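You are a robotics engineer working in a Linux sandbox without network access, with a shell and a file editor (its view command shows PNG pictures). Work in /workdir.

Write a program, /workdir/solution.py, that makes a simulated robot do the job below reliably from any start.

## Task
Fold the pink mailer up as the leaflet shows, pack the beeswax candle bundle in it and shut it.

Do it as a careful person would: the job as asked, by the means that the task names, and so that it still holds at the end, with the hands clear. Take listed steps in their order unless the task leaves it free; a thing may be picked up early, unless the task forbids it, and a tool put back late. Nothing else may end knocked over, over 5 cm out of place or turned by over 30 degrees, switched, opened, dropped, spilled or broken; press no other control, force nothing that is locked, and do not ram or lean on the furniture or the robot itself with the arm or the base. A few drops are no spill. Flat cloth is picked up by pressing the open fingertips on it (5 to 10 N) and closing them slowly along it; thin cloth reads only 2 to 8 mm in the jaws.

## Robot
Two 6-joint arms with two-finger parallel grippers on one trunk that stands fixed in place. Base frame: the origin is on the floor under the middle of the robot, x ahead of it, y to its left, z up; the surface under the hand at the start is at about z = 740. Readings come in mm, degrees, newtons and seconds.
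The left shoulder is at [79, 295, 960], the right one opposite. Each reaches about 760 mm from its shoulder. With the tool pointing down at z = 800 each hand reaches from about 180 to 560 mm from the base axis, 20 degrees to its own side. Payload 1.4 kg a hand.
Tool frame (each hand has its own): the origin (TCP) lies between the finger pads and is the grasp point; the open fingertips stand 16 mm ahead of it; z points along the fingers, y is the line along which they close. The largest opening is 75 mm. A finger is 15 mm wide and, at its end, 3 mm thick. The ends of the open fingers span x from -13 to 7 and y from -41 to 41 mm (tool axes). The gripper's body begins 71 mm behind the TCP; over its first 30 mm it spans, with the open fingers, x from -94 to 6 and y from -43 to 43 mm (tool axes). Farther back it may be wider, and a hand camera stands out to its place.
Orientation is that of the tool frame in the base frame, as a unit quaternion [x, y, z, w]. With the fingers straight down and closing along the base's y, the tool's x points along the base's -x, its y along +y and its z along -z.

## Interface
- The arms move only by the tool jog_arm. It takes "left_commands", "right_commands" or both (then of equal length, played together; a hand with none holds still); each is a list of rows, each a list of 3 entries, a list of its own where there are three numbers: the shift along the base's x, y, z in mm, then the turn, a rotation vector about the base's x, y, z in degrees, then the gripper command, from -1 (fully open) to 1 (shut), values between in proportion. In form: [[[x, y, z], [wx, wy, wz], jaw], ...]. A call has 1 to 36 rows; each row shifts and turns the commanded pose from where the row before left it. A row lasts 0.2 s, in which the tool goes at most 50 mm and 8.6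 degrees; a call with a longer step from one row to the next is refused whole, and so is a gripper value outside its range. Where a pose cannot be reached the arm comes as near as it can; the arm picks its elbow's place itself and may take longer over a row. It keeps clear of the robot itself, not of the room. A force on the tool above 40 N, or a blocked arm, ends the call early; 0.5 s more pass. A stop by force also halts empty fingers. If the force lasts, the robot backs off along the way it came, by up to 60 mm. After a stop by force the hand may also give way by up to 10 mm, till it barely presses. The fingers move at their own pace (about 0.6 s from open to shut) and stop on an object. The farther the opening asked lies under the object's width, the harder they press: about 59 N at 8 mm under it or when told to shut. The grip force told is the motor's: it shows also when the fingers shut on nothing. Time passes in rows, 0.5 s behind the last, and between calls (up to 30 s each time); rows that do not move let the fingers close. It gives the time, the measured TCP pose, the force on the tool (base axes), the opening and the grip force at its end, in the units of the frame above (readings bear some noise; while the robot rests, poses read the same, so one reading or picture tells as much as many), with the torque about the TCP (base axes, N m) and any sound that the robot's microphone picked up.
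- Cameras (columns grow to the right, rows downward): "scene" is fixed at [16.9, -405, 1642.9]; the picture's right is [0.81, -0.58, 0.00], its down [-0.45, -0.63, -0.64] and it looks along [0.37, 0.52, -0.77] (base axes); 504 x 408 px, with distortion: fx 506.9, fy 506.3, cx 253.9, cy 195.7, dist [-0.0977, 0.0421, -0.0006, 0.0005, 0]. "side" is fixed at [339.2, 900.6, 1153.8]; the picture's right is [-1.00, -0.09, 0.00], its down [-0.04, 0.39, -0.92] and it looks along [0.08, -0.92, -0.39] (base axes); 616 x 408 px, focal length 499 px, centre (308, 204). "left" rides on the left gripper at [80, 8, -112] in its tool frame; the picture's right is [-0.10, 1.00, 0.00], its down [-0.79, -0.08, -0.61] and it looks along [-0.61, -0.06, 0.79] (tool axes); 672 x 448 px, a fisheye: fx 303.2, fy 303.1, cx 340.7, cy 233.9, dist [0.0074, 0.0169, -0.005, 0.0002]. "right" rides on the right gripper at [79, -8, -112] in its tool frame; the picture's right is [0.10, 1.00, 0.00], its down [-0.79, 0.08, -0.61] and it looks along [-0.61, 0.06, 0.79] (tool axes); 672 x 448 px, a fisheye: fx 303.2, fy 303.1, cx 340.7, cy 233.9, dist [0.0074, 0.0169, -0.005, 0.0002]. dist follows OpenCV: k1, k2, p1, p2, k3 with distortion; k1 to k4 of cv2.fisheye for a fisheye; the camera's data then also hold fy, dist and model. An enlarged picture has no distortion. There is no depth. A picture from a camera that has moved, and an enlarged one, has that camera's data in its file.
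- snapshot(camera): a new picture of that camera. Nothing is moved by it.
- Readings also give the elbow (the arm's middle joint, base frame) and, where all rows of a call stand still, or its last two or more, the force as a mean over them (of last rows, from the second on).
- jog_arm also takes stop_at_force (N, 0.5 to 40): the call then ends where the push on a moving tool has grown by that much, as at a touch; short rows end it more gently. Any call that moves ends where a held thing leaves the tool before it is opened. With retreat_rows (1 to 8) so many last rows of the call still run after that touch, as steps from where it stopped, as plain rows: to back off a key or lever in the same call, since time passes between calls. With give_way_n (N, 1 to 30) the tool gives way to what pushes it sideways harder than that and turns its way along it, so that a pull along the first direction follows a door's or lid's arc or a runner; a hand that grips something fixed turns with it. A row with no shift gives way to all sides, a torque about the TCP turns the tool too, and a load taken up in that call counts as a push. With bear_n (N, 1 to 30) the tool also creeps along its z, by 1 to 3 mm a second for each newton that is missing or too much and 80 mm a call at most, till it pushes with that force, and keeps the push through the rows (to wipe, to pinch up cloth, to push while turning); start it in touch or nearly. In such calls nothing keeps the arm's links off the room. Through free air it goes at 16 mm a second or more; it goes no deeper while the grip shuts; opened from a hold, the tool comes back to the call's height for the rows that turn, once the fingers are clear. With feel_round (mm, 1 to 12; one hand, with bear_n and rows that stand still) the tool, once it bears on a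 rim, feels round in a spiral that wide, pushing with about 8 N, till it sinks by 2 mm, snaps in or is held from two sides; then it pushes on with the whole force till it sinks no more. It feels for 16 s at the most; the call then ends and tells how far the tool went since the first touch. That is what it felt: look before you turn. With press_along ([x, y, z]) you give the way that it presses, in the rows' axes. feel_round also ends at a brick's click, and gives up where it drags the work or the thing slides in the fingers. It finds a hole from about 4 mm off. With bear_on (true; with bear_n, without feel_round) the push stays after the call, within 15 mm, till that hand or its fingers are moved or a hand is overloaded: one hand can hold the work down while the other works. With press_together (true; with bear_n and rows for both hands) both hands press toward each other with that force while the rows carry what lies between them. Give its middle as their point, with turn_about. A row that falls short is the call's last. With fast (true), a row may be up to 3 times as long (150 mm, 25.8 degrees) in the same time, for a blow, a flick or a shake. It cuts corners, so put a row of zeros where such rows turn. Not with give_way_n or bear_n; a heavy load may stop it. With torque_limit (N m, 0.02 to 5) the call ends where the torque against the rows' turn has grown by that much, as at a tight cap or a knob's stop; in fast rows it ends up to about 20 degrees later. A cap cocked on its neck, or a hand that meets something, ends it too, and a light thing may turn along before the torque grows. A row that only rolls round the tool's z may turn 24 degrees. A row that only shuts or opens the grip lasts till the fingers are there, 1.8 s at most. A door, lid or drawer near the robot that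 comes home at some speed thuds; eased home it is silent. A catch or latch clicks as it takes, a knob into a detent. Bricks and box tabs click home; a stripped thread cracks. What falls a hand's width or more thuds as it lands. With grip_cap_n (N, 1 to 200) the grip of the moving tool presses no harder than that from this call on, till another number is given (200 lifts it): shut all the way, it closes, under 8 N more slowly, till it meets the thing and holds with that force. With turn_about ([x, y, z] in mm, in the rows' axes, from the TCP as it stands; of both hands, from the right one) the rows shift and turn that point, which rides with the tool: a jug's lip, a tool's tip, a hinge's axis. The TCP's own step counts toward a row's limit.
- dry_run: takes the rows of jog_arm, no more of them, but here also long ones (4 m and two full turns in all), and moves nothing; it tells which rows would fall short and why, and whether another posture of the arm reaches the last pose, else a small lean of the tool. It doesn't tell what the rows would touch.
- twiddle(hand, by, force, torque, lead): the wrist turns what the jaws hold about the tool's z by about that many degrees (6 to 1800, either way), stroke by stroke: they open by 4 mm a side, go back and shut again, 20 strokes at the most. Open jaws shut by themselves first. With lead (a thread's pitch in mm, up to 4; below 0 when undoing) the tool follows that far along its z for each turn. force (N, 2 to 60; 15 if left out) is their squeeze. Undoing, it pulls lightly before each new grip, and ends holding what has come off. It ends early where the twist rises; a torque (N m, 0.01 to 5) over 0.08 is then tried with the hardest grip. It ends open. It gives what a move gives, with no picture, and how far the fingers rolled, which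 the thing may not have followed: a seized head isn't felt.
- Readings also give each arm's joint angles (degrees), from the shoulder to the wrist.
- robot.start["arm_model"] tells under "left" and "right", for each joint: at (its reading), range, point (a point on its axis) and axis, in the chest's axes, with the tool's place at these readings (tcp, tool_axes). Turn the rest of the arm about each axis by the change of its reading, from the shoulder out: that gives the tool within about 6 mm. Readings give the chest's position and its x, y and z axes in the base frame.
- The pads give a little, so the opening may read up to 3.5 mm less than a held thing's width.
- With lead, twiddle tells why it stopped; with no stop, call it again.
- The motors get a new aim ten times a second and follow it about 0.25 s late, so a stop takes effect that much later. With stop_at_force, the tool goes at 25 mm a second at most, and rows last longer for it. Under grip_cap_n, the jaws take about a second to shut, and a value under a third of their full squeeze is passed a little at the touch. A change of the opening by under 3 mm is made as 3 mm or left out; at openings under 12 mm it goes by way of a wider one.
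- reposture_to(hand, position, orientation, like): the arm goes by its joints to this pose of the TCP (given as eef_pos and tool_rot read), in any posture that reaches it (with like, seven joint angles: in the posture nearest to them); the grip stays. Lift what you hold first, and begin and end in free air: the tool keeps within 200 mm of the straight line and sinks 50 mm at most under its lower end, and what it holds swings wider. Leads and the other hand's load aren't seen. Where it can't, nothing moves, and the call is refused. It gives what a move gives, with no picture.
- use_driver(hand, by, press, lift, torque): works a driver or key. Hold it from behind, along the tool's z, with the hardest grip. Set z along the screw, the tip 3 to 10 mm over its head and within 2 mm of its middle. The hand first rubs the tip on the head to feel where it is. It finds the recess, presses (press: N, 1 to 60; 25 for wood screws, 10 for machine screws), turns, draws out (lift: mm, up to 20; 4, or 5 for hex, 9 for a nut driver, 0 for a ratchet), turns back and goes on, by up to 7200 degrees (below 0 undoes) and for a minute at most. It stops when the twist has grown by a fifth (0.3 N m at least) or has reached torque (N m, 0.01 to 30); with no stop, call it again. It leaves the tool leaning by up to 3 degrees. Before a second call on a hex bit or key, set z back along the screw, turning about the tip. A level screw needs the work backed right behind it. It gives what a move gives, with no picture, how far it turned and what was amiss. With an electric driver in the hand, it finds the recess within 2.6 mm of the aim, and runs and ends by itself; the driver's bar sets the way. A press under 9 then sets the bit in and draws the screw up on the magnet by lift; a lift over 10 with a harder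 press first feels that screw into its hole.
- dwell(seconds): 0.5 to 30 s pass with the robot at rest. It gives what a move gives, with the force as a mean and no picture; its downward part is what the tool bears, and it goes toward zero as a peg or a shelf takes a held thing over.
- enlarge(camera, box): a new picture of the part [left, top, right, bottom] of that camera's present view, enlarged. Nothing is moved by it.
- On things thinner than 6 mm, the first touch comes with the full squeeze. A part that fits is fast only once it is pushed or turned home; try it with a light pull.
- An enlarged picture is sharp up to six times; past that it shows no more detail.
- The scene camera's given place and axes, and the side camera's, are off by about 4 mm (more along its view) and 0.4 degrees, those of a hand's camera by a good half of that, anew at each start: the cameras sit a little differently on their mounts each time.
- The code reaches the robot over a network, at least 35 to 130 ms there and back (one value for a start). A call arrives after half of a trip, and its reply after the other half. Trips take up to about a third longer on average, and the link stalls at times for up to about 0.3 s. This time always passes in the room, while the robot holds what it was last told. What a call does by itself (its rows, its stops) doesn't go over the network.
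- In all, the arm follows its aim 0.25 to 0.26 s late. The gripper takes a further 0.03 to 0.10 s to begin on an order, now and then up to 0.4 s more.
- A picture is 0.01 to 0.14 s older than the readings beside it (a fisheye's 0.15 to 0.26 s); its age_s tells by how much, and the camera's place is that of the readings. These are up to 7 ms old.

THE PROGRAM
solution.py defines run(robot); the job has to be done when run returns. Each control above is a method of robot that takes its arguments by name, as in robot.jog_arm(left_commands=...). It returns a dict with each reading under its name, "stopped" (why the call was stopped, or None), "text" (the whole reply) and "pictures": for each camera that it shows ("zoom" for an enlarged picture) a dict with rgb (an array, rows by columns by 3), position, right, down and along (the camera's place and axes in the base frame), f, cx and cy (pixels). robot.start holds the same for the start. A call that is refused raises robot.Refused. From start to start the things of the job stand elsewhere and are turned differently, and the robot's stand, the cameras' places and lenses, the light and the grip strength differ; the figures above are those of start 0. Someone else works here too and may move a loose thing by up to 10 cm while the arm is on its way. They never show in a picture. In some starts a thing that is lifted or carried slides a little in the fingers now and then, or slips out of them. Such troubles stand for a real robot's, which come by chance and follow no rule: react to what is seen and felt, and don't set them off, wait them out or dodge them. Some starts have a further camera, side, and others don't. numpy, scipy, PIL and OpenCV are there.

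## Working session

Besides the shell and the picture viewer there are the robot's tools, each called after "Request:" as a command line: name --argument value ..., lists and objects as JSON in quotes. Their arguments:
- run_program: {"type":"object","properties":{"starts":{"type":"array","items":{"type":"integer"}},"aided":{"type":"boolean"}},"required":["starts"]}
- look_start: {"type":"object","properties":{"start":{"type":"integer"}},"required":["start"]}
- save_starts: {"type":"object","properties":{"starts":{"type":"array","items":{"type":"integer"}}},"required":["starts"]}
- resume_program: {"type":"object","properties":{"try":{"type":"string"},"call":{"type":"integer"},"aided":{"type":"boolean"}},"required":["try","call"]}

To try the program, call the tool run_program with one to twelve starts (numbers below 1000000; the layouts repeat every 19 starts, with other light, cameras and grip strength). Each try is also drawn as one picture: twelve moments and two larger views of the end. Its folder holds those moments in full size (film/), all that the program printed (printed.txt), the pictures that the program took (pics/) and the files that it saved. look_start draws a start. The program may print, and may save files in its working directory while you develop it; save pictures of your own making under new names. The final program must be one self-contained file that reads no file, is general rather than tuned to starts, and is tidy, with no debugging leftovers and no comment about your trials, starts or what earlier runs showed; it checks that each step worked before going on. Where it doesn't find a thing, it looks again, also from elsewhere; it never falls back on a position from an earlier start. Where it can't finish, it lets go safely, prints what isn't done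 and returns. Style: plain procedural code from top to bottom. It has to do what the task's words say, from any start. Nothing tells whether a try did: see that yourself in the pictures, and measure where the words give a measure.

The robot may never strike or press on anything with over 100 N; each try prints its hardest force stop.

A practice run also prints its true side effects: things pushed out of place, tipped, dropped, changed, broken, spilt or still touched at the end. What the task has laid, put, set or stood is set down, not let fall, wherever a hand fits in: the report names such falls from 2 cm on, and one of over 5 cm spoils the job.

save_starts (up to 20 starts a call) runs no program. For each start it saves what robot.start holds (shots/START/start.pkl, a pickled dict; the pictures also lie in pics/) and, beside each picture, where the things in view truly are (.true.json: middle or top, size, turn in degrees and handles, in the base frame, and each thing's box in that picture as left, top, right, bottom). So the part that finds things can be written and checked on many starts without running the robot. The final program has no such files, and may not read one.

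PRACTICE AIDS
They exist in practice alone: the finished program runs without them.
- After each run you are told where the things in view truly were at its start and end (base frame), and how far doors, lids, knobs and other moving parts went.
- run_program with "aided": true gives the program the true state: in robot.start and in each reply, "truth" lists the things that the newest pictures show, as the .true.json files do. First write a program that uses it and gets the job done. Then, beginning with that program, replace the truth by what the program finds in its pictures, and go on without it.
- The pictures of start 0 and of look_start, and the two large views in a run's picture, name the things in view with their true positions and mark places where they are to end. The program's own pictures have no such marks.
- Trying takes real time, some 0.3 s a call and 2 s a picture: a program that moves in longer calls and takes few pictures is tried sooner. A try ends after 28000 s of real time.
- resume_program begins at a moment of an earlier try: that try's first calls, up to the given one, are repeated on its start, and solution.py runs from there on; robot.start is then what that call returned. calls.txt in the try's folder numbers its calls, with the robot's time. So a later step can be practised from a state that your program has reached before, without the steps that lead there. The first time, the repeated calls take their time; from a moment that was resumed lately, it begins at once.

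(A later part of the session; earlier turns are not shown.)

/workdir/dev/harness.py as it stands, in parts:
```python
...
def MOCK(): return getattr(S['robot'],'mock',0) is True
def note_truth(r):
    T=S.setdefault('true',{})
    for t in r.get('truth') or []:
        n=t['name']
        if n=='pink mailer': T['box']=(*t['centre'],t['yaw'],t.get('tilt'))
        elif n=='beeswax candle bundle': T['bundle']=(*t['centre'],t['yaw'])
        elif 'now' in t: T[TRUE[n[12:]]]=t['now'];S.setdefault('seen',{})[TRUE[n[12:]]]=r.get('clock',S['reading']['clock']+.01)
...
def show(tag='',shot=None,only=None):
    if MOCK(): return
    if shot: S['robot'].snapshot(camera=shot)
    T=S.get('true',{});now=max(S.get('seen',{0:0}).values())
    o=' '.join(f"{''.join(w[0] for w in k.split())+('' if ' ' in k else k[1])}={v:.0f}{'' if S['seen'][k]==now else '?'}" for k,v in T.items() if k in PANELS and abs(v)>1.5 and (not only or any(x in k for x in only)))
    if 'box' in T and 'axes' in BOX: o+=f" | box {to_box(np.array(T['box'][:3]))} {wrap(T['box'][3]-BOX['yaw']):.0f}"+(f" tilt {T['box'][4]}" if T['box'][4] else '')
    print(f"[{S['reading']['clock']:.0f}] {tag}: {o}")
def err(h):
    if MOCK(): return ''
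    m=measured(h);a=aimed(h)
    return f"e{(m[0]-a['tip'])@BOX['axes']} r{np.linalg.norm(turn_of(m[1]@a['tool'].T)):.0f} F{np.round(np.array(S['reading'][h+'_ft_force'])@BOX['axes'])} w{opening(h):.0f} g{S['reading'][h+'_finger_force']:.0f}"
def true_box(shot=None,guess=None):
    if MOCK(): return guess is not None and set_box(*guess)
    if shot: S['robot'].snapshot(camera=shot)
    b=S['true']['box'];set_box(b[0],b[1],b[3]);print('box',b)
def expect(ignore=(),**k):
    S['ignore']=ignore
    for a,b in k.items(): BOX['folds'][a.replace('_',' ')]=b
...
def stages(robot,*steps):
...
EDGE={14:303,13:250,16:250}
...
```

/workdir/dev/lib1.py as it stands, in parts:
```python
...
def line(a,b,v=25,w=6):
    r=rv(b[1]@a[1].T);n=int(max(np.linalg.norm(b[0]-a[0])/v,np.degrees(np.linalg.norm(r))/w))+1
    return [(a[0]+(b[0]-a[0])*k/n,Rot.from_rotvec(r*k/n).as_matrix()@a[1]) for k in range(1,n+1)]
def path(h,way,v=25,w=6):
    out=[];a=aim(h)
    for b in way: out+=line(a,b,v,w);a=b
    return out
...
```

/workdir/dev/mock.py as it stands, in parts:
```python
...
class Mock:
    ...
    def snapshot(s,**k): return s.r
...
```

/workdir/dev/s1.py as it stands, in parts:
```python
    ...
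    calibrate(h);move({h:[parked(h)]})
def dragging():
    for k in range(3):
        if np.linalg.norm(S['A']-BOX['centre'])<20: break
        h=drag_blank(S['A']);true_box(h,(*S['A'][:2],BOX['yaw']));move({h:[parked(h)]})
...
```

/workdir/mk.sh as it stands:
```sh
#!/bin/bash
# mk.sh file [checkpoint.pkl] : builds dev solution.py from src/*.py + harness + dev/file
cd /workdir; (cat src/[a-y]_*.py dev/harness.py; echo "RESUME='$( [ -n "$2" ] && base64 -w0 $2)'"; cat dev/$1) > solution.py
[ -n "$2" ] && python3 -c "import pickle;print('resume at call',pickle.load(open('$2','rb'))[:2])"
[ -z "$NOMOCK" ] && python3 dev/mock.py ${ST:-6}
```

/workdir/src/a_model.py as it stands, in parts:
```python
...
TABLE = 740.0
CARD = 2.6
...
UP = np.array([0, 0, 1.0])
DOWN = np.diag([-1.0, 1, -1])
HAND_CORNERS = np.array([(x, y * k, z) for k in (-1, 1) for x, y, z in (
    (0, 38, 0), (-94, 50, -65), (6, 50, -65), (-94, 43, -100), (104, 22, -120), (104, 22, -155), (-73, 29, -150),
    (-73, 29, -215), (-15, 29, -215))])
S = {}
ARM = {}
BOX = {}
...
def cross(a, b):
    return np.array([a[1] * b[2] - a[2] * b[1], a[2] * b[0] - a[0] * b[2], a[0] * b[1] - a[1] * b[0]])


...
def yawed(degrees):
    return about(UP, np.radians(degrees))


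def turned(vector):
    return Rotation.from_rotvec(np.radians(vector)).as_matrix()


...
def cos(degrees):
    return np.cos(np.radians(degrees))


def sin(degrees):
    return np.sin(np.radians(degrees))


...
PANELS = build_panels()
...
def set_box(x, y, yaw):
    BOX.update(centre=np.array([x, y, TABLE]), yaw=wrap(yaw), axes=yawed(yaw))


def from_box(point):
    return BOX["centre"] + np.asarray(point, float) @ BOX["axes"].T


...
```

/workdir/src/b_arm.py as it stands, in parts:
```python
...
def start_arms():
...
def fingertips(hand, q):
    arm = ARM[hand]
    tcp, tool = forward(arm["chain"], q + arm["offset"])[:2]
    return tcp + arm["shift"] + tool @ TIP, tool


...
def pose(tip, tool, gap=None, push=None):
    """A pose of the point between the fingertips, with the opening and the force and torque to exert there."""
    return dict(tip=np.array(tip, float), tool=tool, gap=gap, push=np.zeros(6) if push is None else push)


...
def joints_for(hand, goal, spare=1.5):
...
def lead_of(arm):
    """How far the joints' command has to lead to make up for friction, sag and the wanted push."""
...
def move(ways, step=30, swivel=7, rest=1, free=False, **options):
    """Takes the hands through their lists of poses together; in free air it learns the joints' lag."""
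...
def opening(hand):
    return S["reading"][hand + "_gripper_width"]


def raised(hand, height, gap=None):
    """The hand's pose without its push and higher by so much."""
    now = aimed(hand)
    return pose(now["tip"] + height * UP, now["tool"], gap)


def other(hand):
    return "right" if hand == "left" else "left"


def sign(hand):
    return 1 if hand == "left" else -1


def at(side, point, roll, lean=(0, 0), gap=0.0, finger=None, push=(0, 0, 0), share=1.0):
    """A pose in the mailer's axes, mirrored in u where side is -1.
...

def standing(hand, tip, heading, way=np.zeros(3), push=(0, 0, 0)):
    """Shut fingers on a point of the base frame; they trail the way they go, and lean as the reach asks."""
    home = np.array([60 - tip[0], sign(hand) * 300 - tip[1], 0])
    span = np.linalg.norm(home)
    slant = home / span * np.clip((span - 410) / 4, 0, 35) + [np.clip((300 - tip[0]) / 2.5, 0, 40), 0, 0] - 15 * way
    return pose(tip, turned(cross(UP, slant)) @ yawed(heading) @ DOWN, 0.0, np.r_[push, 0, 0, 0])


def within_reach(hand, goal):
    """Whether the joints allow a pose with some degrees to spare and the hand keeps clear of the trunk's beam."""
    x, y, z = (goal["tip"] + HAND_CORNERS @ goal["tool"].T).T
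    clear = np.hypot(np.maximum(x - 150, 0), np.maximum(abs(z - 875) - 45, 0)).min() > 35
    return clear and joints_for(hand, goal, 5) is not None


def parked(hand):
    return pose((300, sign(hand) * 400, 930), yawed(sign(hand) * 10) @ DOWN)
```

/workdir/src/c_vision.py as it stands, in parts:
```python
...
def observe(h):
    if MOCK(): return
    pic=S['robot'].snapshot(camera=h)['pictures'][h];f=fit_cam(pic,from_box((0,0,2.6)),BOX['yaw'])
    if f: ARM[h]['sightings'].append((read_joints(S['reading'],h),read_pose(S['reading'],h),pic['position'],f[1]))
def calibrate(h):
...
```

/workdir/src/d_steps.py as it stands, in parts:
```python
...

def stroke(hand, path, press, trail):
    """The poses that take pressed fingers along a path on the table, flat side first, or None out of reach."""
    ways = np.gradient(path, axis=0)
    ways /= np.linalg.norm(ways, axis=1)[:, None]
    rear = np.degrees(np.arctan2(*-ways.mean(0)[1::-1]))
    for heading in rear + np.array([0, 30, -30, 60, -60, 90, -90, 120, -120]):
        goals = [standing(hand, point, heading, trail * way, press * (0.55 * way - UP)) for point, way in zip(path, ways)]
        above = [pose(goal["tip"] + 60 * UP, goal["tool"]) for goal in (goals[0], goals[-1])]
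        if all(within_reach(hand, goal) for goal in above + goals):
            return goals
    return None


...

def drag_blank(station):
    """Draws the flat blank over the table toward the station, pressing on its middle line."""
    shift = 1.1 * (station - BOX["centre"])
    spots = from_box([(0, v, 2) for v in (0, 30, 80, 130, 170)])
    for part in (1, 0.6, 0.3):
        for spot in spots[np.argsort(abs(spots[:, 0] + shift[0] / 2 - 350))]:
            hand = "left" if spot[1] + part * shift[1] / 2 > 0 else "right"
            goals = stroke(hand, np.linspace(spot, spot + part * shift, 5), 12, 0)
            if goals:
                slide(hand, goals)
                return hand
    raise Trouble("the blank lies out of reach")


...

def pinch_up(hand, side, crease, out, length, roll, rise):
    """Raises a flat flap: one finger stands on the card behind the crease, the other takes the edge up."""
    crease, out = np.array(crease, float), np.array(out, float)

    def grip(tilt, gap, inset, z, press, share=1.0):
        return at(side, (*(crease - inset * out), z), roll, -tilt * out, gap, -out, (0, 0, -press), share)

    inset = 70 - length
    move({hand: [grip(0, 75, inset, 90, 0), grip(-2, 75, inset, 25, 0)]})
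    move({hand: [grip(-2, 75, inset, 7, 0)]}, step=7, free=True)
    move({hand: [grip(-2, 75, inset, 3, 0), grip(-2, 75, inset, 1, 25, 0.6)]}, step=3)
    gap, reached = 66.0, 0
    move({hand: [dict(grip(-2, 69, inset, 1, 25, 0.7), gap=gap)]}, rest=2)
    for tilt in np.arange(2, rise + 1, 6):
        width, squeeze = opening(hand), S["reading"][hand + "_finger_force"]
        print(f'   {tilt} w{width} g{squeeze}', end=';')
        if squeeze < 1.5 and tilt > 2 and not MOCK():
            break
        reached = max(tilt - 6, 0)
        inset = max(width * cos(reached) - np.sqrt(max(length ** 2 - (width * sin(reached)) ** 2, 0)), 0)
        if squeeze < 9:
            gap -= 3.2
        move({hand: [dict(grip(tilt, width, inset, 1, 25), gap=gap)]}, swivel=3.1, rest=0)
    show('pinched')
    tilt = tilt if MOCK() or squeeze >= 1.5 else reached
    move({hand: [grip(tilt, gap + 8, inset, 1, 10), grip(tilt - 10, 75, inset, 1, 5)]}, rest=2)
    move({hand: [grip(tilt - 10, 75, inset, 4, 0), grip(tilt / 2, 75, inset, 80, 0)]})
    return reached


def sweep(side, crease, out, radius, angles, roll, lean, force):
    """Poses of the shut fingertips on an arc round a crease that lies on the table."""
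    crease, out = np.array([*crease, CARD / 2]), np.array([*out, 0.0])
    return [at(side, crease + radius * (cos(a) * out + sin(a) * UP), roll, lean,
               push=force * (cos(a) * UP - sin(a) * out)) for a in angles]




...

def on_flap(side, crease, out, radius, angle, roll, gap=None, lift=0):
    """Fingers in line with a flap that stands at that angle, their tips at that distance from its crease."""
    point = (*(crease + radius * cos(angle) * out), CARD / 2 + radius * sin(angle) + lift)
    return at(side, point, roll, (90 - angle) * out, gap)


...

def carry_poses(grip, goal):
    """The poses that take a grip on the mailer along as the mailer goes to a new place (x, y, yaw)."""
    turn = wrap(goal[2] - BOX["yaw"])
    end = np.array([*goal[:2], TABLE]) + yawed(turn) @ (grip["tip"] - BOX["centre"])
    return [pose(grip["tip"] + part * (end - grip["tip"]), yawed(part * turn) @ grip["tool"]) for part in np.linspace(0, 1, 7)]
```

```bash
cd /workdir
python3 - <<'EOF'
s=open('src/b_arm.py').read()
a=s.index('def within_reach');b=s.index('def parked')
s=s[:a]+'''def within_reach(hand, goals):
    """Whether the joints allow all these poses and the hand's command keeps clear of the trunk's beam."""
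    for goal in goals:
        q = joints_for(hand, goal, 3)
        if q is None:
            return False
        tip, tool = fingertips(hand, q + lead_of(dict(ARM[hand], q=q, push=goal["push"], heading=0)))
        x, y, z = (tip + HAND_CORNERS @ tool.T).T
        if np.hypot(np.maximum(x - 150, 0), np.maximum(abs(z - 875) - 45, 0)).min() < 30:
            return False
    return True


'''+s[b:]
s=s.replace("def standing(hand, tip, heading, way=np.zeros(3), push=(0, 0, 0)):","def standing(hand, tip, heading, push):").replace("they trail the way they go, and lean as the reach asks","they lean as the reach asks").replace(" - 15 * way","")
open('src/b_arm.py','w').write(s)
s=open('src/d_steps.py').read()
s=s.replace("if all(within_reach(hand, goal) for goal in above + goals):","if within_reach(hand, above + goals):").replace("heading, trail * way, ","heading, ").replace("press, trail)","press)").replace("5), 12, 0)","5), 12)")
a=s.index('def pinch_up');b=s.index('def sweep')
s=s[:a]+'''def pinch_pose(flap, tilt, gap, inset, z, press, share=1.0):
    side, crease, out, roll = flap["side"], flap["crease"], flap["out"], flap["roll"]
    return at(side, (*(crease - inset * out), z), roll, -tilt * out, gap, -out, (0, 0, -press), share)


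def pinch_up(hand, flap, rise):
    """Raises a flat flap: one finger stands on the card behind the crease, the other takes the edge up."""
    length = flap["length"]
    inset = 70 - length
    move({hand: [pinch_pose(flap, 0, 75, inset, 60, 0), pinch_pose(flap, -2, 75, inset, 25, 0)]})
    move({hand: [pinch_pose(flap, -2, 75, inset, 7, 0)]}, step=7, free=True)
    move({hand: [pinch_pose(flap, -2, 75, inset, 3, 0), pinch_pose(flap, -2, 75, inset, 1, 25, 0.6)]}, step=3)
    gap, reached = 66.0, 0
    move({hand: [dict(pinch_pose(flap, -2, 69, inset, 1, 25, 0.7), gap=gap)]}, rest=2)
    for tilt in np.arange(2, rise + 1, 6):
        width, squeeze = opening(hand), S["reading"][hand + "_finger_force"]
        print(f' {tilt} w{width} g{squeeze} a{S.get("true",{}).get(flap["name"])}', end=';')
        if squeeze < 1.5 and tilt > 2 and not MOCK():
            break
        reached = max(tilt - 6, 0)
        inset = max(width * cos(reached) - np.sqrt(max(length ** 2 - (width * sin(reached)) ** 2, 0)), 0)
        if squeeze < 9:
            gap -= 3.2
        move({hand: [dict(pinch_pose(flap, tilt, width, inset, 1, 25), gap=gap)]}, swivel=3.1, rest=0)
    show('pinched')
    tilt = tilt if MOCK() or squeeze >= 1.5 else reached
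    move({hand: [pinch_pose(flap, tilt, gap + 8, inset, 1, 10), pinch_pose(flap, tilt - 10, 75, inset, 1, 5)]}, rest=2)
    move({hand: [pinch_pose(flap, tilt - 10, 75, inset, 4, 0), pinch_pose(flap, tilt / 2, 75, inset, 60, 0)]})
    return reached


'''+s[b:]
a=s.index('def on_flap');b=s.index('def carry_poses')
s=s[:a]+'''def flap_at(name, side, along, roll):
    """The place on the front wall or the tuck flap where a hand works, and the hand's roll there."""
    crease, out, length = {"front": (-54, -1, 51.4), "tuck": (209.7, 1, 46.3)}[name]
    return dict(name=name, side=side, crease=np.array([along, crease]), out=np.array([0, out]), length=length, roll=roll)


def on_flap(flap, radius, angle, gap=None):
    """Fingers in line with a flap that stands at that angle, their tips at that distance from its crease."""
    point = (*(flap["crease"] + radius * cos(angle) * flap["out"]), CARD + radius * sin(angle))
    return at(flap["side"], point, flap["roll"], (90 - angle) * flap["out"], gap)


def stand_up(hand, flap, angle):
    """Shuts upright fingers on a flap raised by that angle and rises with it; gives the tips' distance from the crease."""
    length = flap["length"]
    depth = min(length * sin(angle) - 3.5, 24)

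    def grip(angle, gap, spare, z=0):
        point = flap["crease"] + (length * cos(angle) + spare - gap / 2) * flap["out"]
        return at(flap["side"], (*point, CARD / 2 + length * sin(angle) - depth + z), flap["roll"], gap=gap)

    move({hand: [grip(angle, 66, 12, 60), grip(angle, 66, 12, 25)]})
    move({hand: [grip(angle, 66, 12)]}, step=6, free=True)
    widest = depth * cos(angle) / sin(angle) + 4
    way = [grip(angle, gap, (gap - widest) / 5) for gap in np.linspace(66, widest, 5)[1:]]
    for gap in np.arange(widest - 4, 13, -4):
        way.append(dict(grip(np.degrees(np.arctan2(depth, gap - 3)), gap, 0, 1), gap=gap - 3))
    move({hand: way + [on_flap(flap, length - depth, 90, 0)]}, step=5, rest=3)
    return length - depth


'''+s[b:]
s+='''

def choose_handle(station):
    """A hand and a place on the front wall that serve to raise the wall and to carry the blank by it."""
    for rise in (56, 50, 44, 38):
        for hand in sorted(ARM, key=lambda hand: -sign(hand) * BOX["centre"][1]):
            for along in (25, -25, 50, -50, 72, -72):
                for roll in (0, 180):
                    flap = flap_at("front", 1, along, roll)
                    goals = [pinch_pose(flap, 0, 75, 19, 60, 0), pinch_pose(flap, -2, 75, 19, 1, 25, 0.6),
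                             pinch_pose(flap, rise, 54, 4, 1, 25), pinch_pose(flap, rise / 2, 75, 4, 60, 0),
                             pinch_pose(flap, 0, 66, 6, 65, 0), *carry_poses(on_flap(flap, 35, 90), station)]
                    if within_reach(hand, goals):
                        return hand, flap, rise
    return None
'''
open('src/d_steps.py','w').write(s)
EOF
cat > dev/an7.py <<'EOF'
import sys,numpy as np
sys.path.insert(0,'/workdir/dev');sys.argv=['x','6']
import mock as M;so=M.so
for st in range(19):
    m=M.Mock(st);so.S.update(robot=m,reading=m.start);so.start_arms();so.note_truth(m.start);b=so.S['true']['box']
    side=1 if b[3]>-90 else -1;A=(max(300,so.EDGE.get(st,0)+80),60*side,90-90*side);o=''
    for dx in(0,15,30,45,60,80,100):
        so.set_box(b[0]+dx,b[1],b[3]);c=so.choose_handle(A)
        if c: o=f"dx{dx} {c[0]} u{c[1]['crease'][0]} r{c[1]['roll']} rise{c[2]} xmax {max(so.from_box(np.c_[p['outline'],0*p['outline'][:,0]])[:,0].max() for p in so.PANELS.values()):.0f}";break
    print(st,b[:2],b[3],o)
EOF
NOMOCK=1 ./mk.sh s1.py; python3 dev/an7.py
```

```text
0 (445.0, 175.0) -23.0 dx0 left u25 r0 rise56 xmax 652
1 (233.0, 217.0) -117.0 dx80 left u-72 r180 rise50 xmax 570
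2 (309.0, 56.0) -139.0 dx0 left u-72 r180 rise38 xmax 529
3 (312.0, 102.0) -91.0 dx30 left u-72 r180 rise50 xmax 599
4 (276.0, 292.0) -75.0 dx30 left u72 r0 rise56 xmax 569
5 (352.0, 92.0) -106.0 dx0 left u-25 r180 rise44 xmax 615
6 (323.0, 268.0) -90.0 dx15 left u-25 r180 rise50 xmax 594
7 (303.0, -69.0) -13.0 dx0 right u25 r0 rise44 xmax 513
8 (385.0, 165.0) -70.0 dx0 left u25 r0 rise44 xmax 647
9 (312.0, 97.0) -147.0 dx0 left u-50 r180 rise44 xmax 522
10 (328.0, 188.0) -145.0 dx0 left u-25 r180 rise50 xmax 541
11 (322.0, 77.0) -67.0 dx0 left u25 r0 rise50 xmax 582
12 (264.0, 147.0) -96.0 dx60 left u-25 r180 rise50 xmax 585
13 (398.0, 123.0) -82.0 dx0 left u25 r0 rise38 xmax 660
14 (479.0, 18.0) -118.0 
15 (269.0, 149.0) -49.0 dx30 left u72 r0 rise56 xmax 536
16 (386.0, 48.0) -59.0 dx0 left u-25 r0 rise50 xmax 638
17 (321.0, 130.0) -59.0 dx0 left u25 r0 rise56 xmax 573
18 (388.0, 251.0) -62.0 dx0 left u25 r0 rise44 xmax 644
```

```bash
cd /workdir; python3 - <<'EOF'
s=open('src/d_steps.py').read()
a=s.index('def flap_at');b=s.index('def on_flap')
s=s[:a]+'''def flap_at(name, along, roll):
    """The place on a flap of the flat blank where a hand works, and the hand's roll there."""
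    panel = PANELS[name]
    out = cross(UP, panel["axis"])[:2]
    crease = panel["crease"][:2] + along * abs(panel["axis"][:2])
    return dict(name=name, crease=crease, out=out, length=((panel["outline"] - crease) @ out).max(), roll=roll)


'''+s[b:]
s=s.replace('at(flap["side"], ','at(1, ').replace('''    side, crease, out, roll = flap["side"], flap["crease"], flap["out"], flap["roll"]
    return at(side, (*(crease - inset * out), z), roll, -tilt''','''    out = flap["out"]
    return at(1, (*(flap["crease"] - inset * out), z), flap["roll"], -tilt''')
a=s.index('def choose_handle')
s=s[:a]+'''def choose_handle(station):
    """A hand and a place on a flap that serve to raise that flap and to carry the blank by it."""
    if BOX["yaw"] > -72:
        flaps = [flap_at("front", along, 0) for along in (25, -25, 50, -50, 72)]
    else:
        flaps = [flap_at("right wing", 167, 90), flap_at("right back ear", 76, 90)]
    for rise in (56, 50, 44, 38):
        for flap in flaps:
            inset = 70 - flap["length"]
            goals = [pinch_pose(flap, 0, 75, inset, 60, 0), pinch_pose(flap, -2, 75, inset, 1, 25, 0.6),
                     pinch_pose(flap, rise, 50, 4, 1, 25), pinch_pose(flap, rise / 2, 75, 4, 60, 0),
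                     pinch_pose(flap, 0, 66, 6, 65, 0), *carry_poses(on_flap(flap, 30, 90), station)]
            for hand in ARM:
                if within_reach(hand, goals):
                    return hand, flap, rise
    return None
'''
open('src/d_steps.py','w').write(s)
EOF
cat > dev/an7.py <<'EOF'
import sys,numpy as np
sys.path.insert(0,'/workdir/dev');sys.argv=['x','6']
import mock as M;so=M.so
for st in range(19):
    m=M.Mock(st);so.S.update(robot=m,reading=m.start);so.start_arms();so.note_truth(m.start);b=so.S['true']['box']
    A=(max(300,so.EDGE.get(st,0)+80),60,0);o=[]
    for dx,dy in sorted([(x,y) for x in range(-150,61,30) for y in range(-90,181,30)],key=lambda d:np.hypot(*d)):
        so.set_box(b[0]+dx,b[1]+dy,b[3]);c=so.choose_handle(A)
        if c:
            o.append(f"d{dx},{dy} {c[0]} {c[1]['name']}{c[1]['crease']} rise{c[2]}")
            if c[2]>=50 or len(o)>1: break
    print(st,b[:2],b[3],*o)
EOF
NOMOCK=1 ./mk.sh s1.py; python3 dev/an7.py
```

```text
0 (445.0, 175.0) -23.0 d0,0 left front[ 25. -54.] rise56
1 (233.0, 217.0) -117.0 d0,0 left right wing[ 84.6 167. ] rise56
2 (309.0, 56.0) -139.0 d30,0 left right back ear[92.4 76. ] rise56
3 (312.0, 102.0) -91.0 d0,0 left right back ear[92.4 76. ] rise56
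4 (276.0, 292.0) -75.0 d0,0 left right wing[ 84.6 167. ] rise56
5 (352.0, 92.0) -106.0 d0,0 left right back ear[92.4 76. ] rise56
6 (323.0, 268.0) -90.0 d0,0 left right wing[ 84.6 167. ] rise56
7 (303.0, -69.0) -13.0 d0,0 right front[ 25. -54.] rise44 d-30,0 right front[ 50. -54.] rise44
8 (385.0, 165.0) -70.0 d0,0 left front[ 25. -54.] rise44 d-30,0 left front[ 25. -54.] rise50
9 (312.0, 97.0) -147.0 d-30,0 left right wing[ 84.6 167. ] rise44 d0,30 left right wing[ 84.6 167. ] rise38
10 (328.0, 188.0) -145.0 d0,0 left right back ear[92.4 76. ] rise56
11 (322.0, 77.0) -67.0 d0,0 left front[ 25. -54.] rise50
12 (264.0, 147.0) -96.0 d0,0 left right wing[ 84.6 167. ] rise56
13 (398.0, 123.0) -82.0 d-30,0 left right back ear[92.4 76. ] rise56
14 (479.0, 18.0) -118.0 d-90,90 left right back ear[92.4 76. ] rise56
15 (269.0, 149.0) -49.0 d30,0 left front[ 72. -54.] rise56
16 (386.0, 48.0) -59.0 d0,0 left front[-25. -54.] rise50
17 (321.0, 130.0) -59.0 d0,0 left front[ 25. -54.] rise56
18 (388.0, 251.0) -62.0 d0,0 left front[ 25. -54.] rise44 d-30,0 left front[ 25. -54.] rise50
```

```bash
cd /workdir; python3 - <<'EOF'
s=open('src/d_steps.py').read()
s=s.replace('''def drag_blank(station):
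    """Draws the flat blank over the table toward the station, pressing on its middle line."""
    shift = 1.1 * (station - BOX["centre"])
''','''def drag_blank(shift):
    """Draws the flat blank over the table, pressing on its middle line."""
''')
s+='''

def carry(hand, goal):
    """Slides the mailer to a new place (x, y, yaw) by the flap in the hand, and lets go."""
    move({hand: carry_poses(raised(hand, 2), goal)}, step=15, swivel=5)
    show('carried');print(err(hand))
    move({hand: [raised(hand, -2, 50)]}, rest=2)
    move({hand: [raised(hand, 65)]}, step=15)
    set_box(*goal)


def over_fold(hand, flap, radius, angle):
    """Bends the flap in the hand on to that angle, so that it stays nearly upright, and lets go."""
    move({hand: [on_flap(flap, radius, a) for a in np.linspace(90, angle, 9)]}, swivel=4, rest=2)
    show('overfolded');print(err(hand))
    move({hand: [on_flap(flap, radius, a) for a in np.linspace(angle, 105, 7)]}, swivel=5, rest=0)
    move({hand: [on_flap(flap, radius, 100, 50)]}, rest=2)
    move({hand: [raised(hand, 65)]}, step=15)
'''
open('src/d_steps.py','w').write(s)
s=open('dev/harness.py').read()
s+='''
def angle(name,guess,shot=None):
    if MOCK(): return guess
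    if shot: S['robot'].snapshot(camera=shot)
    print(name,S['true'][name]);return S['true'][name]
'''
open('dev/harness.py','w').write(s)
s=open('dev/s1.py').read()
a=s.index('def dragging')
s=s[:a]+'''def handle():
    A=(max(300,EDGE.get(S['layout'],0)+80),60,0)
    for k in range(4):
        c=choose_handle(A)
        if c: break
        d=np.array([300,80,TABLE])-from_box((0,-54,0)) if BOX['yaw']>-72 else np.array([375,60,TABLE])-from_box((85,167,0))
        d*=min(1,75/np.linalg.norm(d));h=drag_blank(d);true_box(h,(*(BOX['centre']+d*.9)[:2],BOX['yaw']));move({h:[parked(h)]})
    h,flap,rise=c;expect((flap['name'],));S['c']=c;S['A']=A
    pinch_up(h,flap,rise);true_box(h)
def carrying():
    h,flap,rise=S['c'];a=angle(flap['name'],22)
    stand_up(h,flap,a);show('stood');print(err(h))
    carry(h,S['A']);true_box(h);angle(flap['name'],47);BOX['folds'][flap['name']]=47;move({h:[parked(h)]})
def cal_other():
    h=other('left' if len(ARM['left']['sightings']) else 'right')
    for d,roll,lean in[((20,80,130),0,(-10,0)),((20,110,100),-60,(0,25)),((30,60,110),-30,(-15,-10)),((30,130,140),30,(-10,20))]:
        m=np.array([1,sign(h),1]);p=BOX['centre']+np.array(d)*m;p[0]=min(p[0],390)
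        move({h:[pose(p,turned(cross(UP,np.array([*lean,0])*m))@yawed(sign(h)*(roll-35))@DOWN,75)]},rest=2,free=True);observe(h)
    calibrate(h);move({h:[parked(h)]})
def tuck():
    expect(('tuck',));pinch_up('left',flap_at('tuck',-15,0),44);true_box('left');expect(tuck=angle('tuck',20))
def front():
    expect(('front',));h='left';flap=flap_at('front',25,0)
    if S['c'][1]['name']!='front': pinch_up(h,flap,56);true_box(h)
    r=stand_up(h,flap,angle('front',25));show('stood');print(err(h))
    over_fold(h,flap,r,155);true_box(h);expect(front=angle('front',88))
def run(robot): stages(robot,first,cal_left,bundle,handle,carrying,cal_other,tuck,front)
'''
open('dev/s1.py','w').write(s)
EOF
./mk.sh s1.py runs/042_start6/ck_bundle.pkl | cut -c1-400
```

```text
resume at call (19, 'bundle')
mock ok 159
handle: l table 4 [104 167 23]
tuck: l beam 21 [-15 220 -0]
front: l table 4 [ 25 -73 23]
```

```bash
cd /workdir; sed -i "s/flap_at('tuck',-15,0)/flap_at('tuck',0,0)/" dev/s1.py; ./mk.sh s1.py runs/042_start6/ck_bundle.pkl | cut -c1-400
```

```text
resume at call (19, 'bundle')
mock ok 159
handle: l table 4 [104 167 23]
front: l table 4 [ 25 -73 23]
```

Request:
resume_program --try "042_start6" --call 19 --aided true

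```text
start 6: the program crashed; ended at 58 s after 12 calls; force stops 0; side effects: none; picture: runs/045_start6/film.png
truly, at the start (base frame, mm): pink mailer middle [323.0, 268.0, 741.0], turned -90.0 degrees; beeswax candle bundle middle [485.0, -208.0, 757.0], turned -54.0 degrees; pink mailer inside top [327.0, 268.0, 743.0], turned -90.0 degrees; pink mailer front wall middle [244.0, 267.0, 741.0], turned to 0.0 degrees (shut 90.0, open 0.0); pink mailer left front ear middle [244.0, 383.0, 741.0], turned to -0.0 degrees (shut 90.0, open 0.0); pink mailer left outer wall middle [322.0, 389.0, 741.0], turned to -0.0 degrees (shut 90.0, open 0.0); pink mailer back wall middle [403.0, 268.0, 741.0], turned to -0.0 degrees (shut 90.0, open 0.0); pink mailer right front ear middle [246.0, 151.0, 741.0], turned to -0.0 degrees (shut 90.0, open 0.0); pink mailer left wall top middle [322.0, 418.0, 741.0], turned to 0.0 degrees (shut 90.0, open 0.0); pink mailer right outer wall middle [324.0, 146.0, 741.0], turned to -0.0 degrees (shut 90.0, open 0.0); pink mailer left back ear middle [400.0, 384.0, 741.0], turned to 0.0 degrees (shut 90.0, open 0.0); pink mailer left inner wall middle [322.0, 446.0, 741.0], turned to 0.0 degrees (shut 90.0, open 0.0); pink mailer right wall top middle [324.0, 117.0, 741.0], turned to 0.0 degrees (shut 90.0, open 0.0); pink mailer right back ear middle [402.0, 152.0, 741.0], turned to 0.0 degrees (shut 90.0, open 0.0); pink mailer right inner wall middle [324.0, 89.0, 741.0], turned to 0.0 degrees (shut 90.0, open 0.0); pink mailer lid middle [481.0, 269.0, 741.0], turned to -0.0 degrees (shut 90.0, open 0.0)
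truly, at the end (base frame, mm): pink mailer middle [323.0, 267.0, 742.0], turned -89.0 degrees; beeswax candle bundle middle [398.0, -467.0, 757.0], turned 63.0 degrees; pink mailer inside top [327.0, 267.0, 743.0], turned -89.0 degrees; pink mailer right lid wing middle [483.0, 166.0, 742.0], turned to 0.9 degrees (shut 90.0, open 0.0); pink mailer right back ear middle [403.0, 152.0, 742.0], turned to 0.4 degrees (shut 90.0, open 0.0); pink mailer lid middle [480.0, 269.0, 741.0], turned to 0.1 degrees (shut 90.0, open 0.0); pink mailer tuck flap middle [555.0, 269.0, 742.0], turned to 0.3 degrees (shut 90.0, open 0.0); pink mailer back wall middle [403.0, 268.0, 742.0], turned to -0.1 degrees (shut 90.0, open 0.0); pink mailer right outer wall middle [324.0, 145.0, 742.0], turned to 0.1 degrees (shut 90.0, open 0.0); pink mailer right wall top middle [325.0, 117.0, 742.0], turned to 0.0 degrees (shut 90.0, open 0.0); pink mailer right inner wall middle [325.0, 88.0, 742.0], turned to 0.0 degrees (shut 90.0, open 0.0); pink mailer left lid wing middle [480.0, 372.0, 742.0], turned to 0.0 degrees (shut 90.0, open 0.0); pink mailer left back ear middle [400.0, 384.0, 742.0], turned to 0.0 degrees (shut 90.0, open 0.0); leaflet middle [734.0, 210.0, 873.0], turned -99.0 degrees; pink mailer right front ear middle [246.0, 150.0, 742.0], turned to 0.0 degrees (shut 90.0, open 0.0); pink mailer front wall middle [244.0, 266.0, 742.0], turned to 0.0 degrees (shut 90.0, open 0.0)
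truly, parts that move: pink mailer front wall turns from 90 (shut) to 0 (open) degrees: 0 at the start, 0 to 0 on the way, 0 at the end; pink mailer left front ear turns from 90 (shut) to 0 (open) degrees: -0 at the start, -0 to -0 on the way, -0 at the end; pink mailer left outer wall turns from 90 (shut) to 0 (open) degrees: -0 at the start, -0 to -0 on the way, -0 at the end; pink mailer back wall turns from 90 (shut) to 0 (open) degrees: -0 at the start, -0.2 to -0 on the way, -0.1 at the end; pink mailer right front ear turns from 90 (shut) to 0 (open) degrees: -0 at the start, -0 to -0 on the way, 0 at the end; pink mailer left wall top turns from 90 (shut) to 0 (open) degrees: 0 at the start, 0 to 0 on the way, 0 at the end; pink mailer right outer wall turns from 90 (shut) to 0 (open) degrees: -0 at the start, -0 to 0.1 on the way, 0.1 at the end; pink mailer left back ear turns from 90 (shut) to 0 (open) degrees: 0 at the start, 0 to 0 on the way, 0 at the end
 2 w67.7 g12.0 a0.0; 8 w67.4 g10.9 a5.4; 14 w67.0 g7.4 a14.6; 20 w62.4 g0.1 a0.9;[51] pinched:  | box [ 1. -0.  2.] 1
box (323.0, 267.0, 742.0, -89.0, 0)
== handle call 29
right wing 0.9
Traceback (most recent call last):
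  File "solution.py", line 755, in run
    def run(robot): stages(robot,first,cal_left,bundle,handle,carrying,cal_other,tuck,front)
                    ~~~~~~^^^^^^^^^^^^^^^^^^^^^^^^^^^^^^^^^^^^^^^^^^^^^^^^^^^^^^^^^^^^^^^^^^
  File "solution.py", line 695, in stages
    S['stage']=f.__name__;f()
                          ~^^
  File "solution.py", line 740, in carrying
    stand_up(h,flap,a);show('stood');print(err(h))
    ~~~~~~~~^^^^^^^^^^
  File "solution.py", line 588, in stand_up
    move({hand: way + [on_flap(flap, length - depth, 90, 0)]}, step=5, rest=3)
    ~~~~^^^^^^^^^^^^^^^^^^^^^^^^^^^^^^^^^^^^^^^^^^^^^^^^^^^^^^^^^^^^^^^^^^^^^^
  File "solution.py", line 285, in move
    raise Trouble(f"the {hand} hand cannot reach {goal['tip'].round()}")
<run_path>.Trouble: the left hand cannot reach [494.  55. 745.]
```

```bash
cd /workdir
cat > dev/s3.py <<'EOF'
def bundle(): pass
def trial(hand,flap,inset,cap,press=22,start=-2.5,share=.5,rise=40):
    L=flap['length'];w=L+inset;g0=w+8;expect((flap['name'],));n=flap['name']
    P=lambda tilt,gap,z,pr,sh=1.:pinch_pose(flap,tilt,gap,inset,z,pr,sh)
    move({hand:[P(0,g0,60,0),P(start,g0,25,0)]})
    move({hand:[P(start,g0,7,0)]},step=7,free=True)
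    move({hand:[P(start,g0,3,0),P(start,g0,1,press,share)]},step=3)
    jaw=0.
    move({hand:[dict(P(start,w,1,press,share),gap=jaw)]},rest=7,grip_cap_n=cap)
    st=lambda t:f"{t}:w{opening(hand):.1f},g{S['reading'][hand+'_finger_force']:.0f},a{S.get('true',{}).get(n,0):.0f}"
    o=[n,f'i{inset} c{cap} s{start}',st('x')]
    for tilt in np.arange(2,rise+1,5):
        f=S['reading'][hand+'_finger_force']
        if (f<1.5 or opening(hand)<L-3) and not MOCK(): break
        if f<cap*.65: jaw=10-jaw;o.append('*')
        move({hand:[dict(P(tilt,w,1,press),gap=jaw)]},swivel=2.6,rest=0);o.append(st(tilt))
    print(*o)
    move({hand:[P(tilt,g0,1,8),P(tilt-5,g0+8,1,3)]},rest=2,grip_cap_n=200)
    move({hand:[P(tilt-5,g0+8,4,0),P(tilt/2,g0+8,70,0)]});true_box(hand)
def trials():
    trial('left',flap_at('right wing',170,90),8,9)
    trial('left',flap_at('left wing',170,-90+180),8,7)
    trial('left',flap_at('right back ear',75,90),8,7)
    trial('left',flap_at('left back ear',75,90),8,12)
    trial('left',flap_at('right inner',0,90),8,9)
    trial('left',flap_at('left inner',0,90),8,9)
def run(robot): stages(robot,bundle,trials)
EOF
./mk.sh s3.py runs/042_start6/ck_bundle.pkl | cut -c1-600
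```

```text
resume at call (19, 'bundle')
mock ok 162
```

Request:
resume_program --try "042_start6" --call 19 --aided true

```text
start 6: the program ran to its end; ended at 152 s after 72 calls; force stops 0; side effects: none; picture: runs/046_start6/film.png
truly, at the start (base frame, mm): pink mailer middle [323.0, 268.0, 741.0], turned -90.0 degrees; beeswax candle bundle middle [485.0, -208.0, 757.0], turned -54.0 degrees; pink mailer inside top [327.0, 268.0, 743.0], turned -90.0 degrees; pink mailer front wall middle [244.0, 267.0, 741.0], turned to 0.0 degrees (shut 90.0, open 0.0); pink mailer left front ear middle [244.0, 383.0, 741.0], turned to -0.0 degrees (shut 90.0, open 0.0); pink mailer left outer wall middle [322.0, 389.0, 741.0], turned to -0.0 degrees (shut 90.0, open 0.0); pink mailer back wall middle [403.0, 268.0, 741.0], turned to -0.0 degrees (shut 90.0, open 0.0); pink mailer right front ear middle [246.0, 151.0, 741.0], turned to -0.0 degrees (shut 90.0, open 0.0); pink mailer left wall top middle [322.0, 418.0, 741.0], turned to 0.0 degrees (shut 90.0, open 0.0); pink mailer right outer wall middle [324.0, 146.0, 741.0], turned to -0.0 degrees (shut 90.0, open 0.0); pink mailer left back ear middle [400.0, 384.0, 741.0], turned to 0.0 degrees (shut 90.0, open 0.0); pink mailer left inner wall middle [322.0, 446.0, 741.0], turned to 0.0 degrees (shut 90.0, open 0.0); pink mailer right wall top middle [324.0, 117.0, 741.0], turned to 0.0 degrees (shut 90.0, open 0.0); pink mailer right back ear middle [402.0, 152.0, 741.0], turned to 0.0 degrees (shut 90.0, open 0.0); pink mailer right inner wall middle [324.0, 89.0, 741.0], turned to 0.0 degrees (shut 90.0, open 0.0); pink mailer lid middle [481.0, 269.0, 741.0], turned to -0.0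 degrees (shut 90.0, open 0.0)
truly, at the end (base frame, mm): pink mailer middle [328.0, 273.0, 742.0], turned -89.0 degrees; beeswax candle bundle middle [398.0, -467.0, 757.0], turned 63.0 degrees; pink mailer inside top [332.0, 273.0, 743.0], turned -89.0 degrees; pink mailer left inner wall middle [325.0, 451.0, 743.0], turned to 0.9 degrees (shut 90.0, open 0.0); pink mailer left wall top middle [325.0, 423.0, 742.0], turned to 1.4 degrees (shut 90.0, open 0.0); pink mailer left outer wall middle [326.0, 394.0, 742.0], turned to -0.0 degrees (shut 90.0, open 0.0); pink mailer left back ear middle [404.0, 390.0, 746.0], turned to 10.6 degrees (shut 90.0, open 0.0); pink mailer left front ear middle [248.0, 387.0, 742.0], turned to 0.0 degrees (shut 90.0, open 0.0); pink mailer left lid wing middle [485.0, 379.0, 742.0], turned to 0.6 degrees (shut 90.0, open 0.0); pink mailer back wall middle [408.0, 274.0, 742.0], turned to -0.0 degrees (shut 90.0, open 0.0); pink mailer front wall middle [249.0, 271.0, 742.0], turned to 0.1 degrees (shut 90.0, open 0.0); pink mailer lid middle [486.0, 276.0, 742.0], turned to 0.0 degrees (shut 90.0, open 0.0); pink mailer tuck flap middle [560.0, 277.0, 742.0], turned to 0.4 degrees (shut 90.0, open 0.0); pink mailer right outer wall middle [331.0, 151.0, 742.0], turned to 0.0 degrees (shut 90.0, open 0.0); pink mailer right back ear middle [409.0, 159.0, 745.0], turned to 9.6 degrees (shut 90.0, open 0.0); pink mailer right front ear middle [252.0, 155.0, 742.0], turned to 0.0 degrees (shut 90.0, open 0.0)
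truly, parts that move: pink mailer front wall turns from 90 (shut) to 0 (open) degrees: 0 at the start, 0 to 0.1 on the way, 0.1 at the end; pink mailer left front ear turns from 90 (shut) to 0 (open) degrees: -0 at the start, -0 to -0 on the way, 0 at the end; pink mailer left outer wall turns from 90 (shut) to 0 (open) degrees: -0 at the start, -0.2 to 0.6 on the way, -0 at the end; pink mailer back wall turns from 90 (shut) to 0 (open) degrees: -0 at the start, -0.1 to 0.2 on the way, -0 at the end; pink mailer right front ear turns from 90 (shut) to 0 (open) degrees: -0 at the start, -0 to -0 on the way, 0 at the end; pink mailer left wall top turns from 90 (shut) to 0 (open) degrees: 0 at the start, 0 to 14.2 on the way, 1.4 at the end; pink mailer right outer wall turns from 90 (shut) to 0 (open) degrees: -0 at the start, -0.2 to 0.2 on the way, 0 at the end; pink mailer left back ear turns from 90 (shut) to 0 (open) degrees: 0 at the start, 0 to 31.1 on the way, 10.6 at the end
right wing i8 c9 s-2.5 x:w51.4,g7,a0 2:w51.1,g6,a5 7:w48.5,g10,a12 12:w48.2,g8,a17 17:w48.0,g6,a23 22:w32.6,g0,a8
box (324.0, 268.0, 742.0, -89.0, 0)
left wing i8 c7 s-2.5 x:w56.6,g5,a0 2:w40.6,g0,a0
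box (325.0, 269.0, 742.0, -89.0, 0)
right back ear i8 c7 s-2.5 x:w55.2,g9,a1 2:w55.2,g9,a5 7:w55.0,g7,a11 12:w54.7,g5,a17 17:w51.4,g7,a21 22:w51.1,g6,a26 27:w35.5,g0,a10
box (325.0, 273.0, 742.0, -88.0, 0)
left back ear i8 c12 s-2.5 x:w59.0,g12,a0 2:w58.8,g10,a6 7:w58.8,g9,a12 12:w58.3,g8,a18 17:w52.6,g8,a22 * 22:w49.9,g8,a28 27:w46.8,g8,a31
box (325.0, 267.0, 742.0, -88.0, 0)
right inner i8 c9 s-2.5 x:w55.2,g12,a0 2:w55.2,g10,a2 7:w55.0,g9,a5 12:w54.7,g8,a8 17:w54.5,g7,a11 22:w54.2,g6,a13 * 27:w49.0,g6,a23
box (327.0, 273.0, 742.0, -89.0, 0)
left inner i8 c9 s-2.5 x:w59.8,g5,a0 * 2:w57.8,g12,a3 7:w57.6,g11,a6 12:w57.4,g9,a9 17:w57.1,g7,a12 22:w56.6,g5,a14 * 27:w37.4,g0,a1
box (328.0, 273.0, 742.0, -89.0, 0)
== trials call 91
```

```bash
cd /workdir
cat > dev/s3.py <<'EOF'
def bundle(): pass
def trial(hand,flap,inset,under,press=25,start=-2.5,share=.6,rise=56):
    L=flap['length']-(3 if 'inner' in flap['name'] else 0);w=L+inset;g0=w+7;expect((flap['name'],));n=flap['name']
    P=lambda tilt,gap,z,pr,sh=1.:pinch_pose(flap,tilt,gap,inset,z,pr,sh)
    move({hand:[P(0,g0,60,0),P(start,g0,25,0)]})
    move({hand:[P(start,g0,7,0)]},step=7,free=True)
    move({hand:[P(start,g0,3,0),P(start,g0,1,press,share)]},step=3)
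    jaw=w-under
    move({hand:[dict(P(start,w,1,press,share),gap=jaw)]},rest=2)
    st=lambda t:f"{t}:w{opening(hand)-L:.1f},g{S['reading'][hand+'_finger_force']:.0f},a{S.get('true',{}).get(n,0):.0f}"
    o=[n,f'i{inset} u{under}',st('x')]
    for tilt in np.arange(2,rise+1,6):
        move({hand:[dict(P(tilt,w-1,1,press),gap=jaw)]},swivel=3.1,rest=0);o.append(st(tilt))
    print(*o)
    move({hand:[P(tilt,g0,1,8),P(tilt-5,g0+8,1,3)]},rest=2)
    move({hand:[P(tilt-5,g0+8,4,0),P(tilt/2,g0+8,70,0)]});true_box(hand)
def trials():
    trial('left',flap_at('right wing',170,90),12,4)
    trial('left',flap_at('left wing',170,90),12,4,rise=44)
    trial('left',flap_at('right back ear',75,90),12,5)
    trial('left',flap_at('left back ear',75,90),12,3,rise=50)
    trial('left',flap_at('right inner',0,90),12,4,rise=44)
def run(robot): stages(robot,bundle,trials)
EOF
./mk.sh s3.py runs/042_start6/ck_bundle.pkl | cut -c1-600
```

```text
resume at call (19, 'bundle')
mock ok 144
trials: l table 6 [98 75 27]
```

Request:
resume_program --try "042_start6" --call 19 --aided true

```text
start 6: the program crashed; ended at 134 s after 69 calls; force stops 1, the hardest at 40 N; side effects: mailer right side is still touched; picture: runs/047_start6/film.png
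truly, at the start (base frame, mm): pink mailer middle [323.0, 268.0, 741.0], turned -90.0 degrees; beeswax candle bundle middle [485.0, -208.0, 757.0], turned -54.0 degrees; pink mailer inside top [327.0, 268.0, 743.0], turned -90.0 degrees; pink mailer front wall middle [244.0, 267.0, 741.0], turned to 0.0 degrees (shut 90.0, open 0.0); pink mailer left front ear middle [244.0, 383.0, 741.0], turned to -0.0 degrees (shut 90.0, open 0.0); pink mailer left outer wall middle [322.0, 389.0, 741.0], turned to -0.0 degrees (shut 90.0, open 0.0); pink mailer back wall middle [403.0, 268.0, 741.0], turned to -0.0 degrees (shut 90.0, open 0.0); pink mailer right front ear middle [246.0, 151.0, 741.0], turned to -0.0 degrees (shut 90.0, open 0.0); pink mailer left wall top middle [322.0, 418.0, 741.0], turned to 0.0 degrees (shut 90.0, open 0.0); pink mailer right outer wall middle [324.0, 146.0, 741.0], turned to -0.0 degrees (shut 90.0, open 0.0); pink mailer left back ear middle [400.0, 384.0, 741.0], turned to 0.0 degrees (shut 90.0, open 0.0); pink mailer left inner wall middle [322.0, 446.0, 741.0], turned to 0.0 degrees (shut 90.0, open 0.0); pink mailer right wall top middle [324.0, 117.0, 741.0], turned to 0.0 degrees (shut 90.0, open 0.0); pink mailer right back ear middle [402.0, 152.0, 741.0], turned to 0.0 degrees (shut 90.0, open 0.0); pink mailer right inner wall middle [324.0, 89.0, 741.0], turned to 0.0 degrees (shut 90.0, open 0.0); pink mailer lid middle [481.0, 269.0, 741.0], turned to -0.0 degrees (shut 90.0, open 0.0)
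truly, at the end (base frame, mm): pink mailer middle [322.0, 262.0, 742.0], turned -90.0 degrees; beeswax candle bundle middle [398.0, -467.0, 757.0], turned 63.0 degrees; pink mailer inside top [326.0, 262.0, 743.0], turned -90.0 degrees; pink mailer right inner wall middle [323.0, 83.0, 742.0], turned to 0.3 degrees (shut 90.0, open 0.0); pink mailer right wall top middle [323.0, 111.0, 742.0], turned to 0.7 degrees (shut 90.0, open 0.0); pink mailer right outer wall middle [323.0, 140.0, 742.0], turned to -0.1 degrees (shut 90.0, open 0.0); pink mailer right back ear middle [401.0, 147.0, 748.0], turned to 17.0 degrees (shut 90.0, open 0.0); pink mailer right front ear middle [244.0, 145.0, 742.0], turned to 0.0 degrees (shut 90.0, open 0.0); pink mailer right lid wing middle [481.0, 160.0, 745.0], turned to 11.5 degrees (shut 90.0, open 0.0); pink mailer back wall middle [401.0, 262.0, 742.0], turned to 0.0 degrees (shut 90.0, open 0.0); pink mailer front wall middle [243.0, 261.0, 742.0], turned to 0.1 degrees (shut 90.0, open 0.0); pink mailer lid middle [479.0, 263.0, 742.0], turned to -0.0 degrees (shut 90.0, open 0.0); pink mailer tuck flap middle [554.0, 263.0, 742.0], turned to 0.6 degrees (shut 90.0, open 0.0); pink mailer left outer wall middle [321.0, 383.0, 742.0], turned to 0.4 degrees (shut 90.0, open 0.0); pink mailer left back ear middle [399.0, 377.0, 747.0], turned to 14.6 degrees (shut 90.0, open 0.0); pink mailer left front ear middle [243.0, 377.0, 742.0], turned to 0.0 degrees (shut 90.0, open 0.0)
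truly, parts that move: pink mailer front wall turns from 90 (shut) to 0 (open) degrees: 0 at the start, 0 to 0.1 on the way, 0.1 at the end; pink mailer left front ear turns from 90 (shut) to 0 (open) degrees: -0 at the start, -0 to -0 on the way, 0 at the end; pink mailer left outer wall turns from 90 (shut) to 0 (open) degrees: -0 at the start, -0 to 0.6 on the way, 0.4 at the end; pink mailer back wall turns from 90 (shut) to 0 (open) degrees: -0 at the start, -0.2 to 0.4 on the way, 0 at the end; pink mailer right front ear turns from 90 (shut) to 0 (open) degrees: -0 at the start, -0 to -0 on the way, 0 at the end; pink mailer left wall top turns from 90 (shut) to 0 (open) degrees: 0 at the start, 0 to 0 on the way, -0 at the end; pink mailer right outer wall turns from 90 (shut) to 0 (open) degrees: -0 at the start, -0.1 to 0.2 on the way, -0.1 at the end; pink mailer left back ear turns from 90 (shut) to 0 (open) degrees: 0 at the start, 0 to 36.7 on the way, 14.6 at the end
right wing i12 u4 x:w10.2,g12,a0 2:w10.0,g11,a6 8:w9.7,g9,a13 14:w9.0,g6,a20 20:w8.5,g3,a28 26:w8.0,g0,a34 32:w6.8,g0,a12 38:w6.6,g0,a12 44:w6.6,g0,a12 50:w6.6,g0,a12 56:w6.4,g0,a12
box (323.0, 266.0, 742.0, -90.0, 0)
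left wing i12 u4 x:w10.7,g14,a0 2:w10.4,g13,a7 8:w10.2,g10,a14 14:w9.7,g7,a22 20:w9.0,g3,a30 26:w8.0,g0,a38 32:w7.3,g0,a14 38:w7.1,g0,a14 44:w7.1,g0,a14
box (323.0, 267.0, 742.0, -90.0, 0)
right back ear i12 u5 x:w9.0,g13,a0 2:w8.7,g12,a6 8:w8.2,g10,a13 14:w8.0,g7,a20 20:w7.3,g4,a28 26:w6.8,g0,a34 32:w5.8,g0,a42 38:w5.4,g0,a17 44:w5.1,g0,a17 50:w5.1,g0,a17 56:w4.9,g0,a17
box (323.0, 264.0, 742.0, -90.0, 0)
left back ear i12 u3 x:w11.1,g14,a0 2:w10.9,g11,a6 8:w10.4,g10,a14 14:w9.9,g6,a21 20:w9.2,g2,a29 26:w8.5,g0,a37 32:w7.8,g0,a15 38:w7.5,g0,a15 44:w7.5,g0,a15 50:w7.3,g0,a15
box (322.0, 264.0, 742.0, -90.0, 0)
  !! 134.3 ['stopped in row 1 (left hand): the force on the tool passed its limit at 40 N (the readings are from after the stop); the commanded pose is now the measured one']
Traceback (most recent call last):
  File "solution.py", line 732, in run
    def run(robot): stages(robot,bundle,trials)
                    ~~~~~~^^^^^^^^^^^^^^^^^^^^^
  File "solution.py", line 695, in stages
    S['stage']=f.__name__;f()
                          ~^^
  File "solution.py", line 731, in trials
    trial('left',flap_at('right inner',0,90),12,4,rise=44)
    ~~~~~^^^^^^^^^^^^^^^^^^^^^^^^^^^^^^^^^^^^^^^^^^^^^^^^^
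  File "solution.py", line 718, in trial
    move({hand:[dict(P(start,w,1,press,share),gap=jaw)]},rest=2)
    ~~~~^^^^^^^^^^^^^^^^^^^^^^^^^^^^^^^^^^^^^^^^^^^^^^^^^^^^^^^^
  File "solution.py", line 294, in move
    raise Trouble(f"a move was stopped: {reading['stopped'] or 'out of reach'}")
<run_path>.Trouble: a move was stopped: stopped in row 1 (left hand): the force on the tool passed its limit at 40 N (the readings are from after the stop); the commanded pose is now the measured one
```

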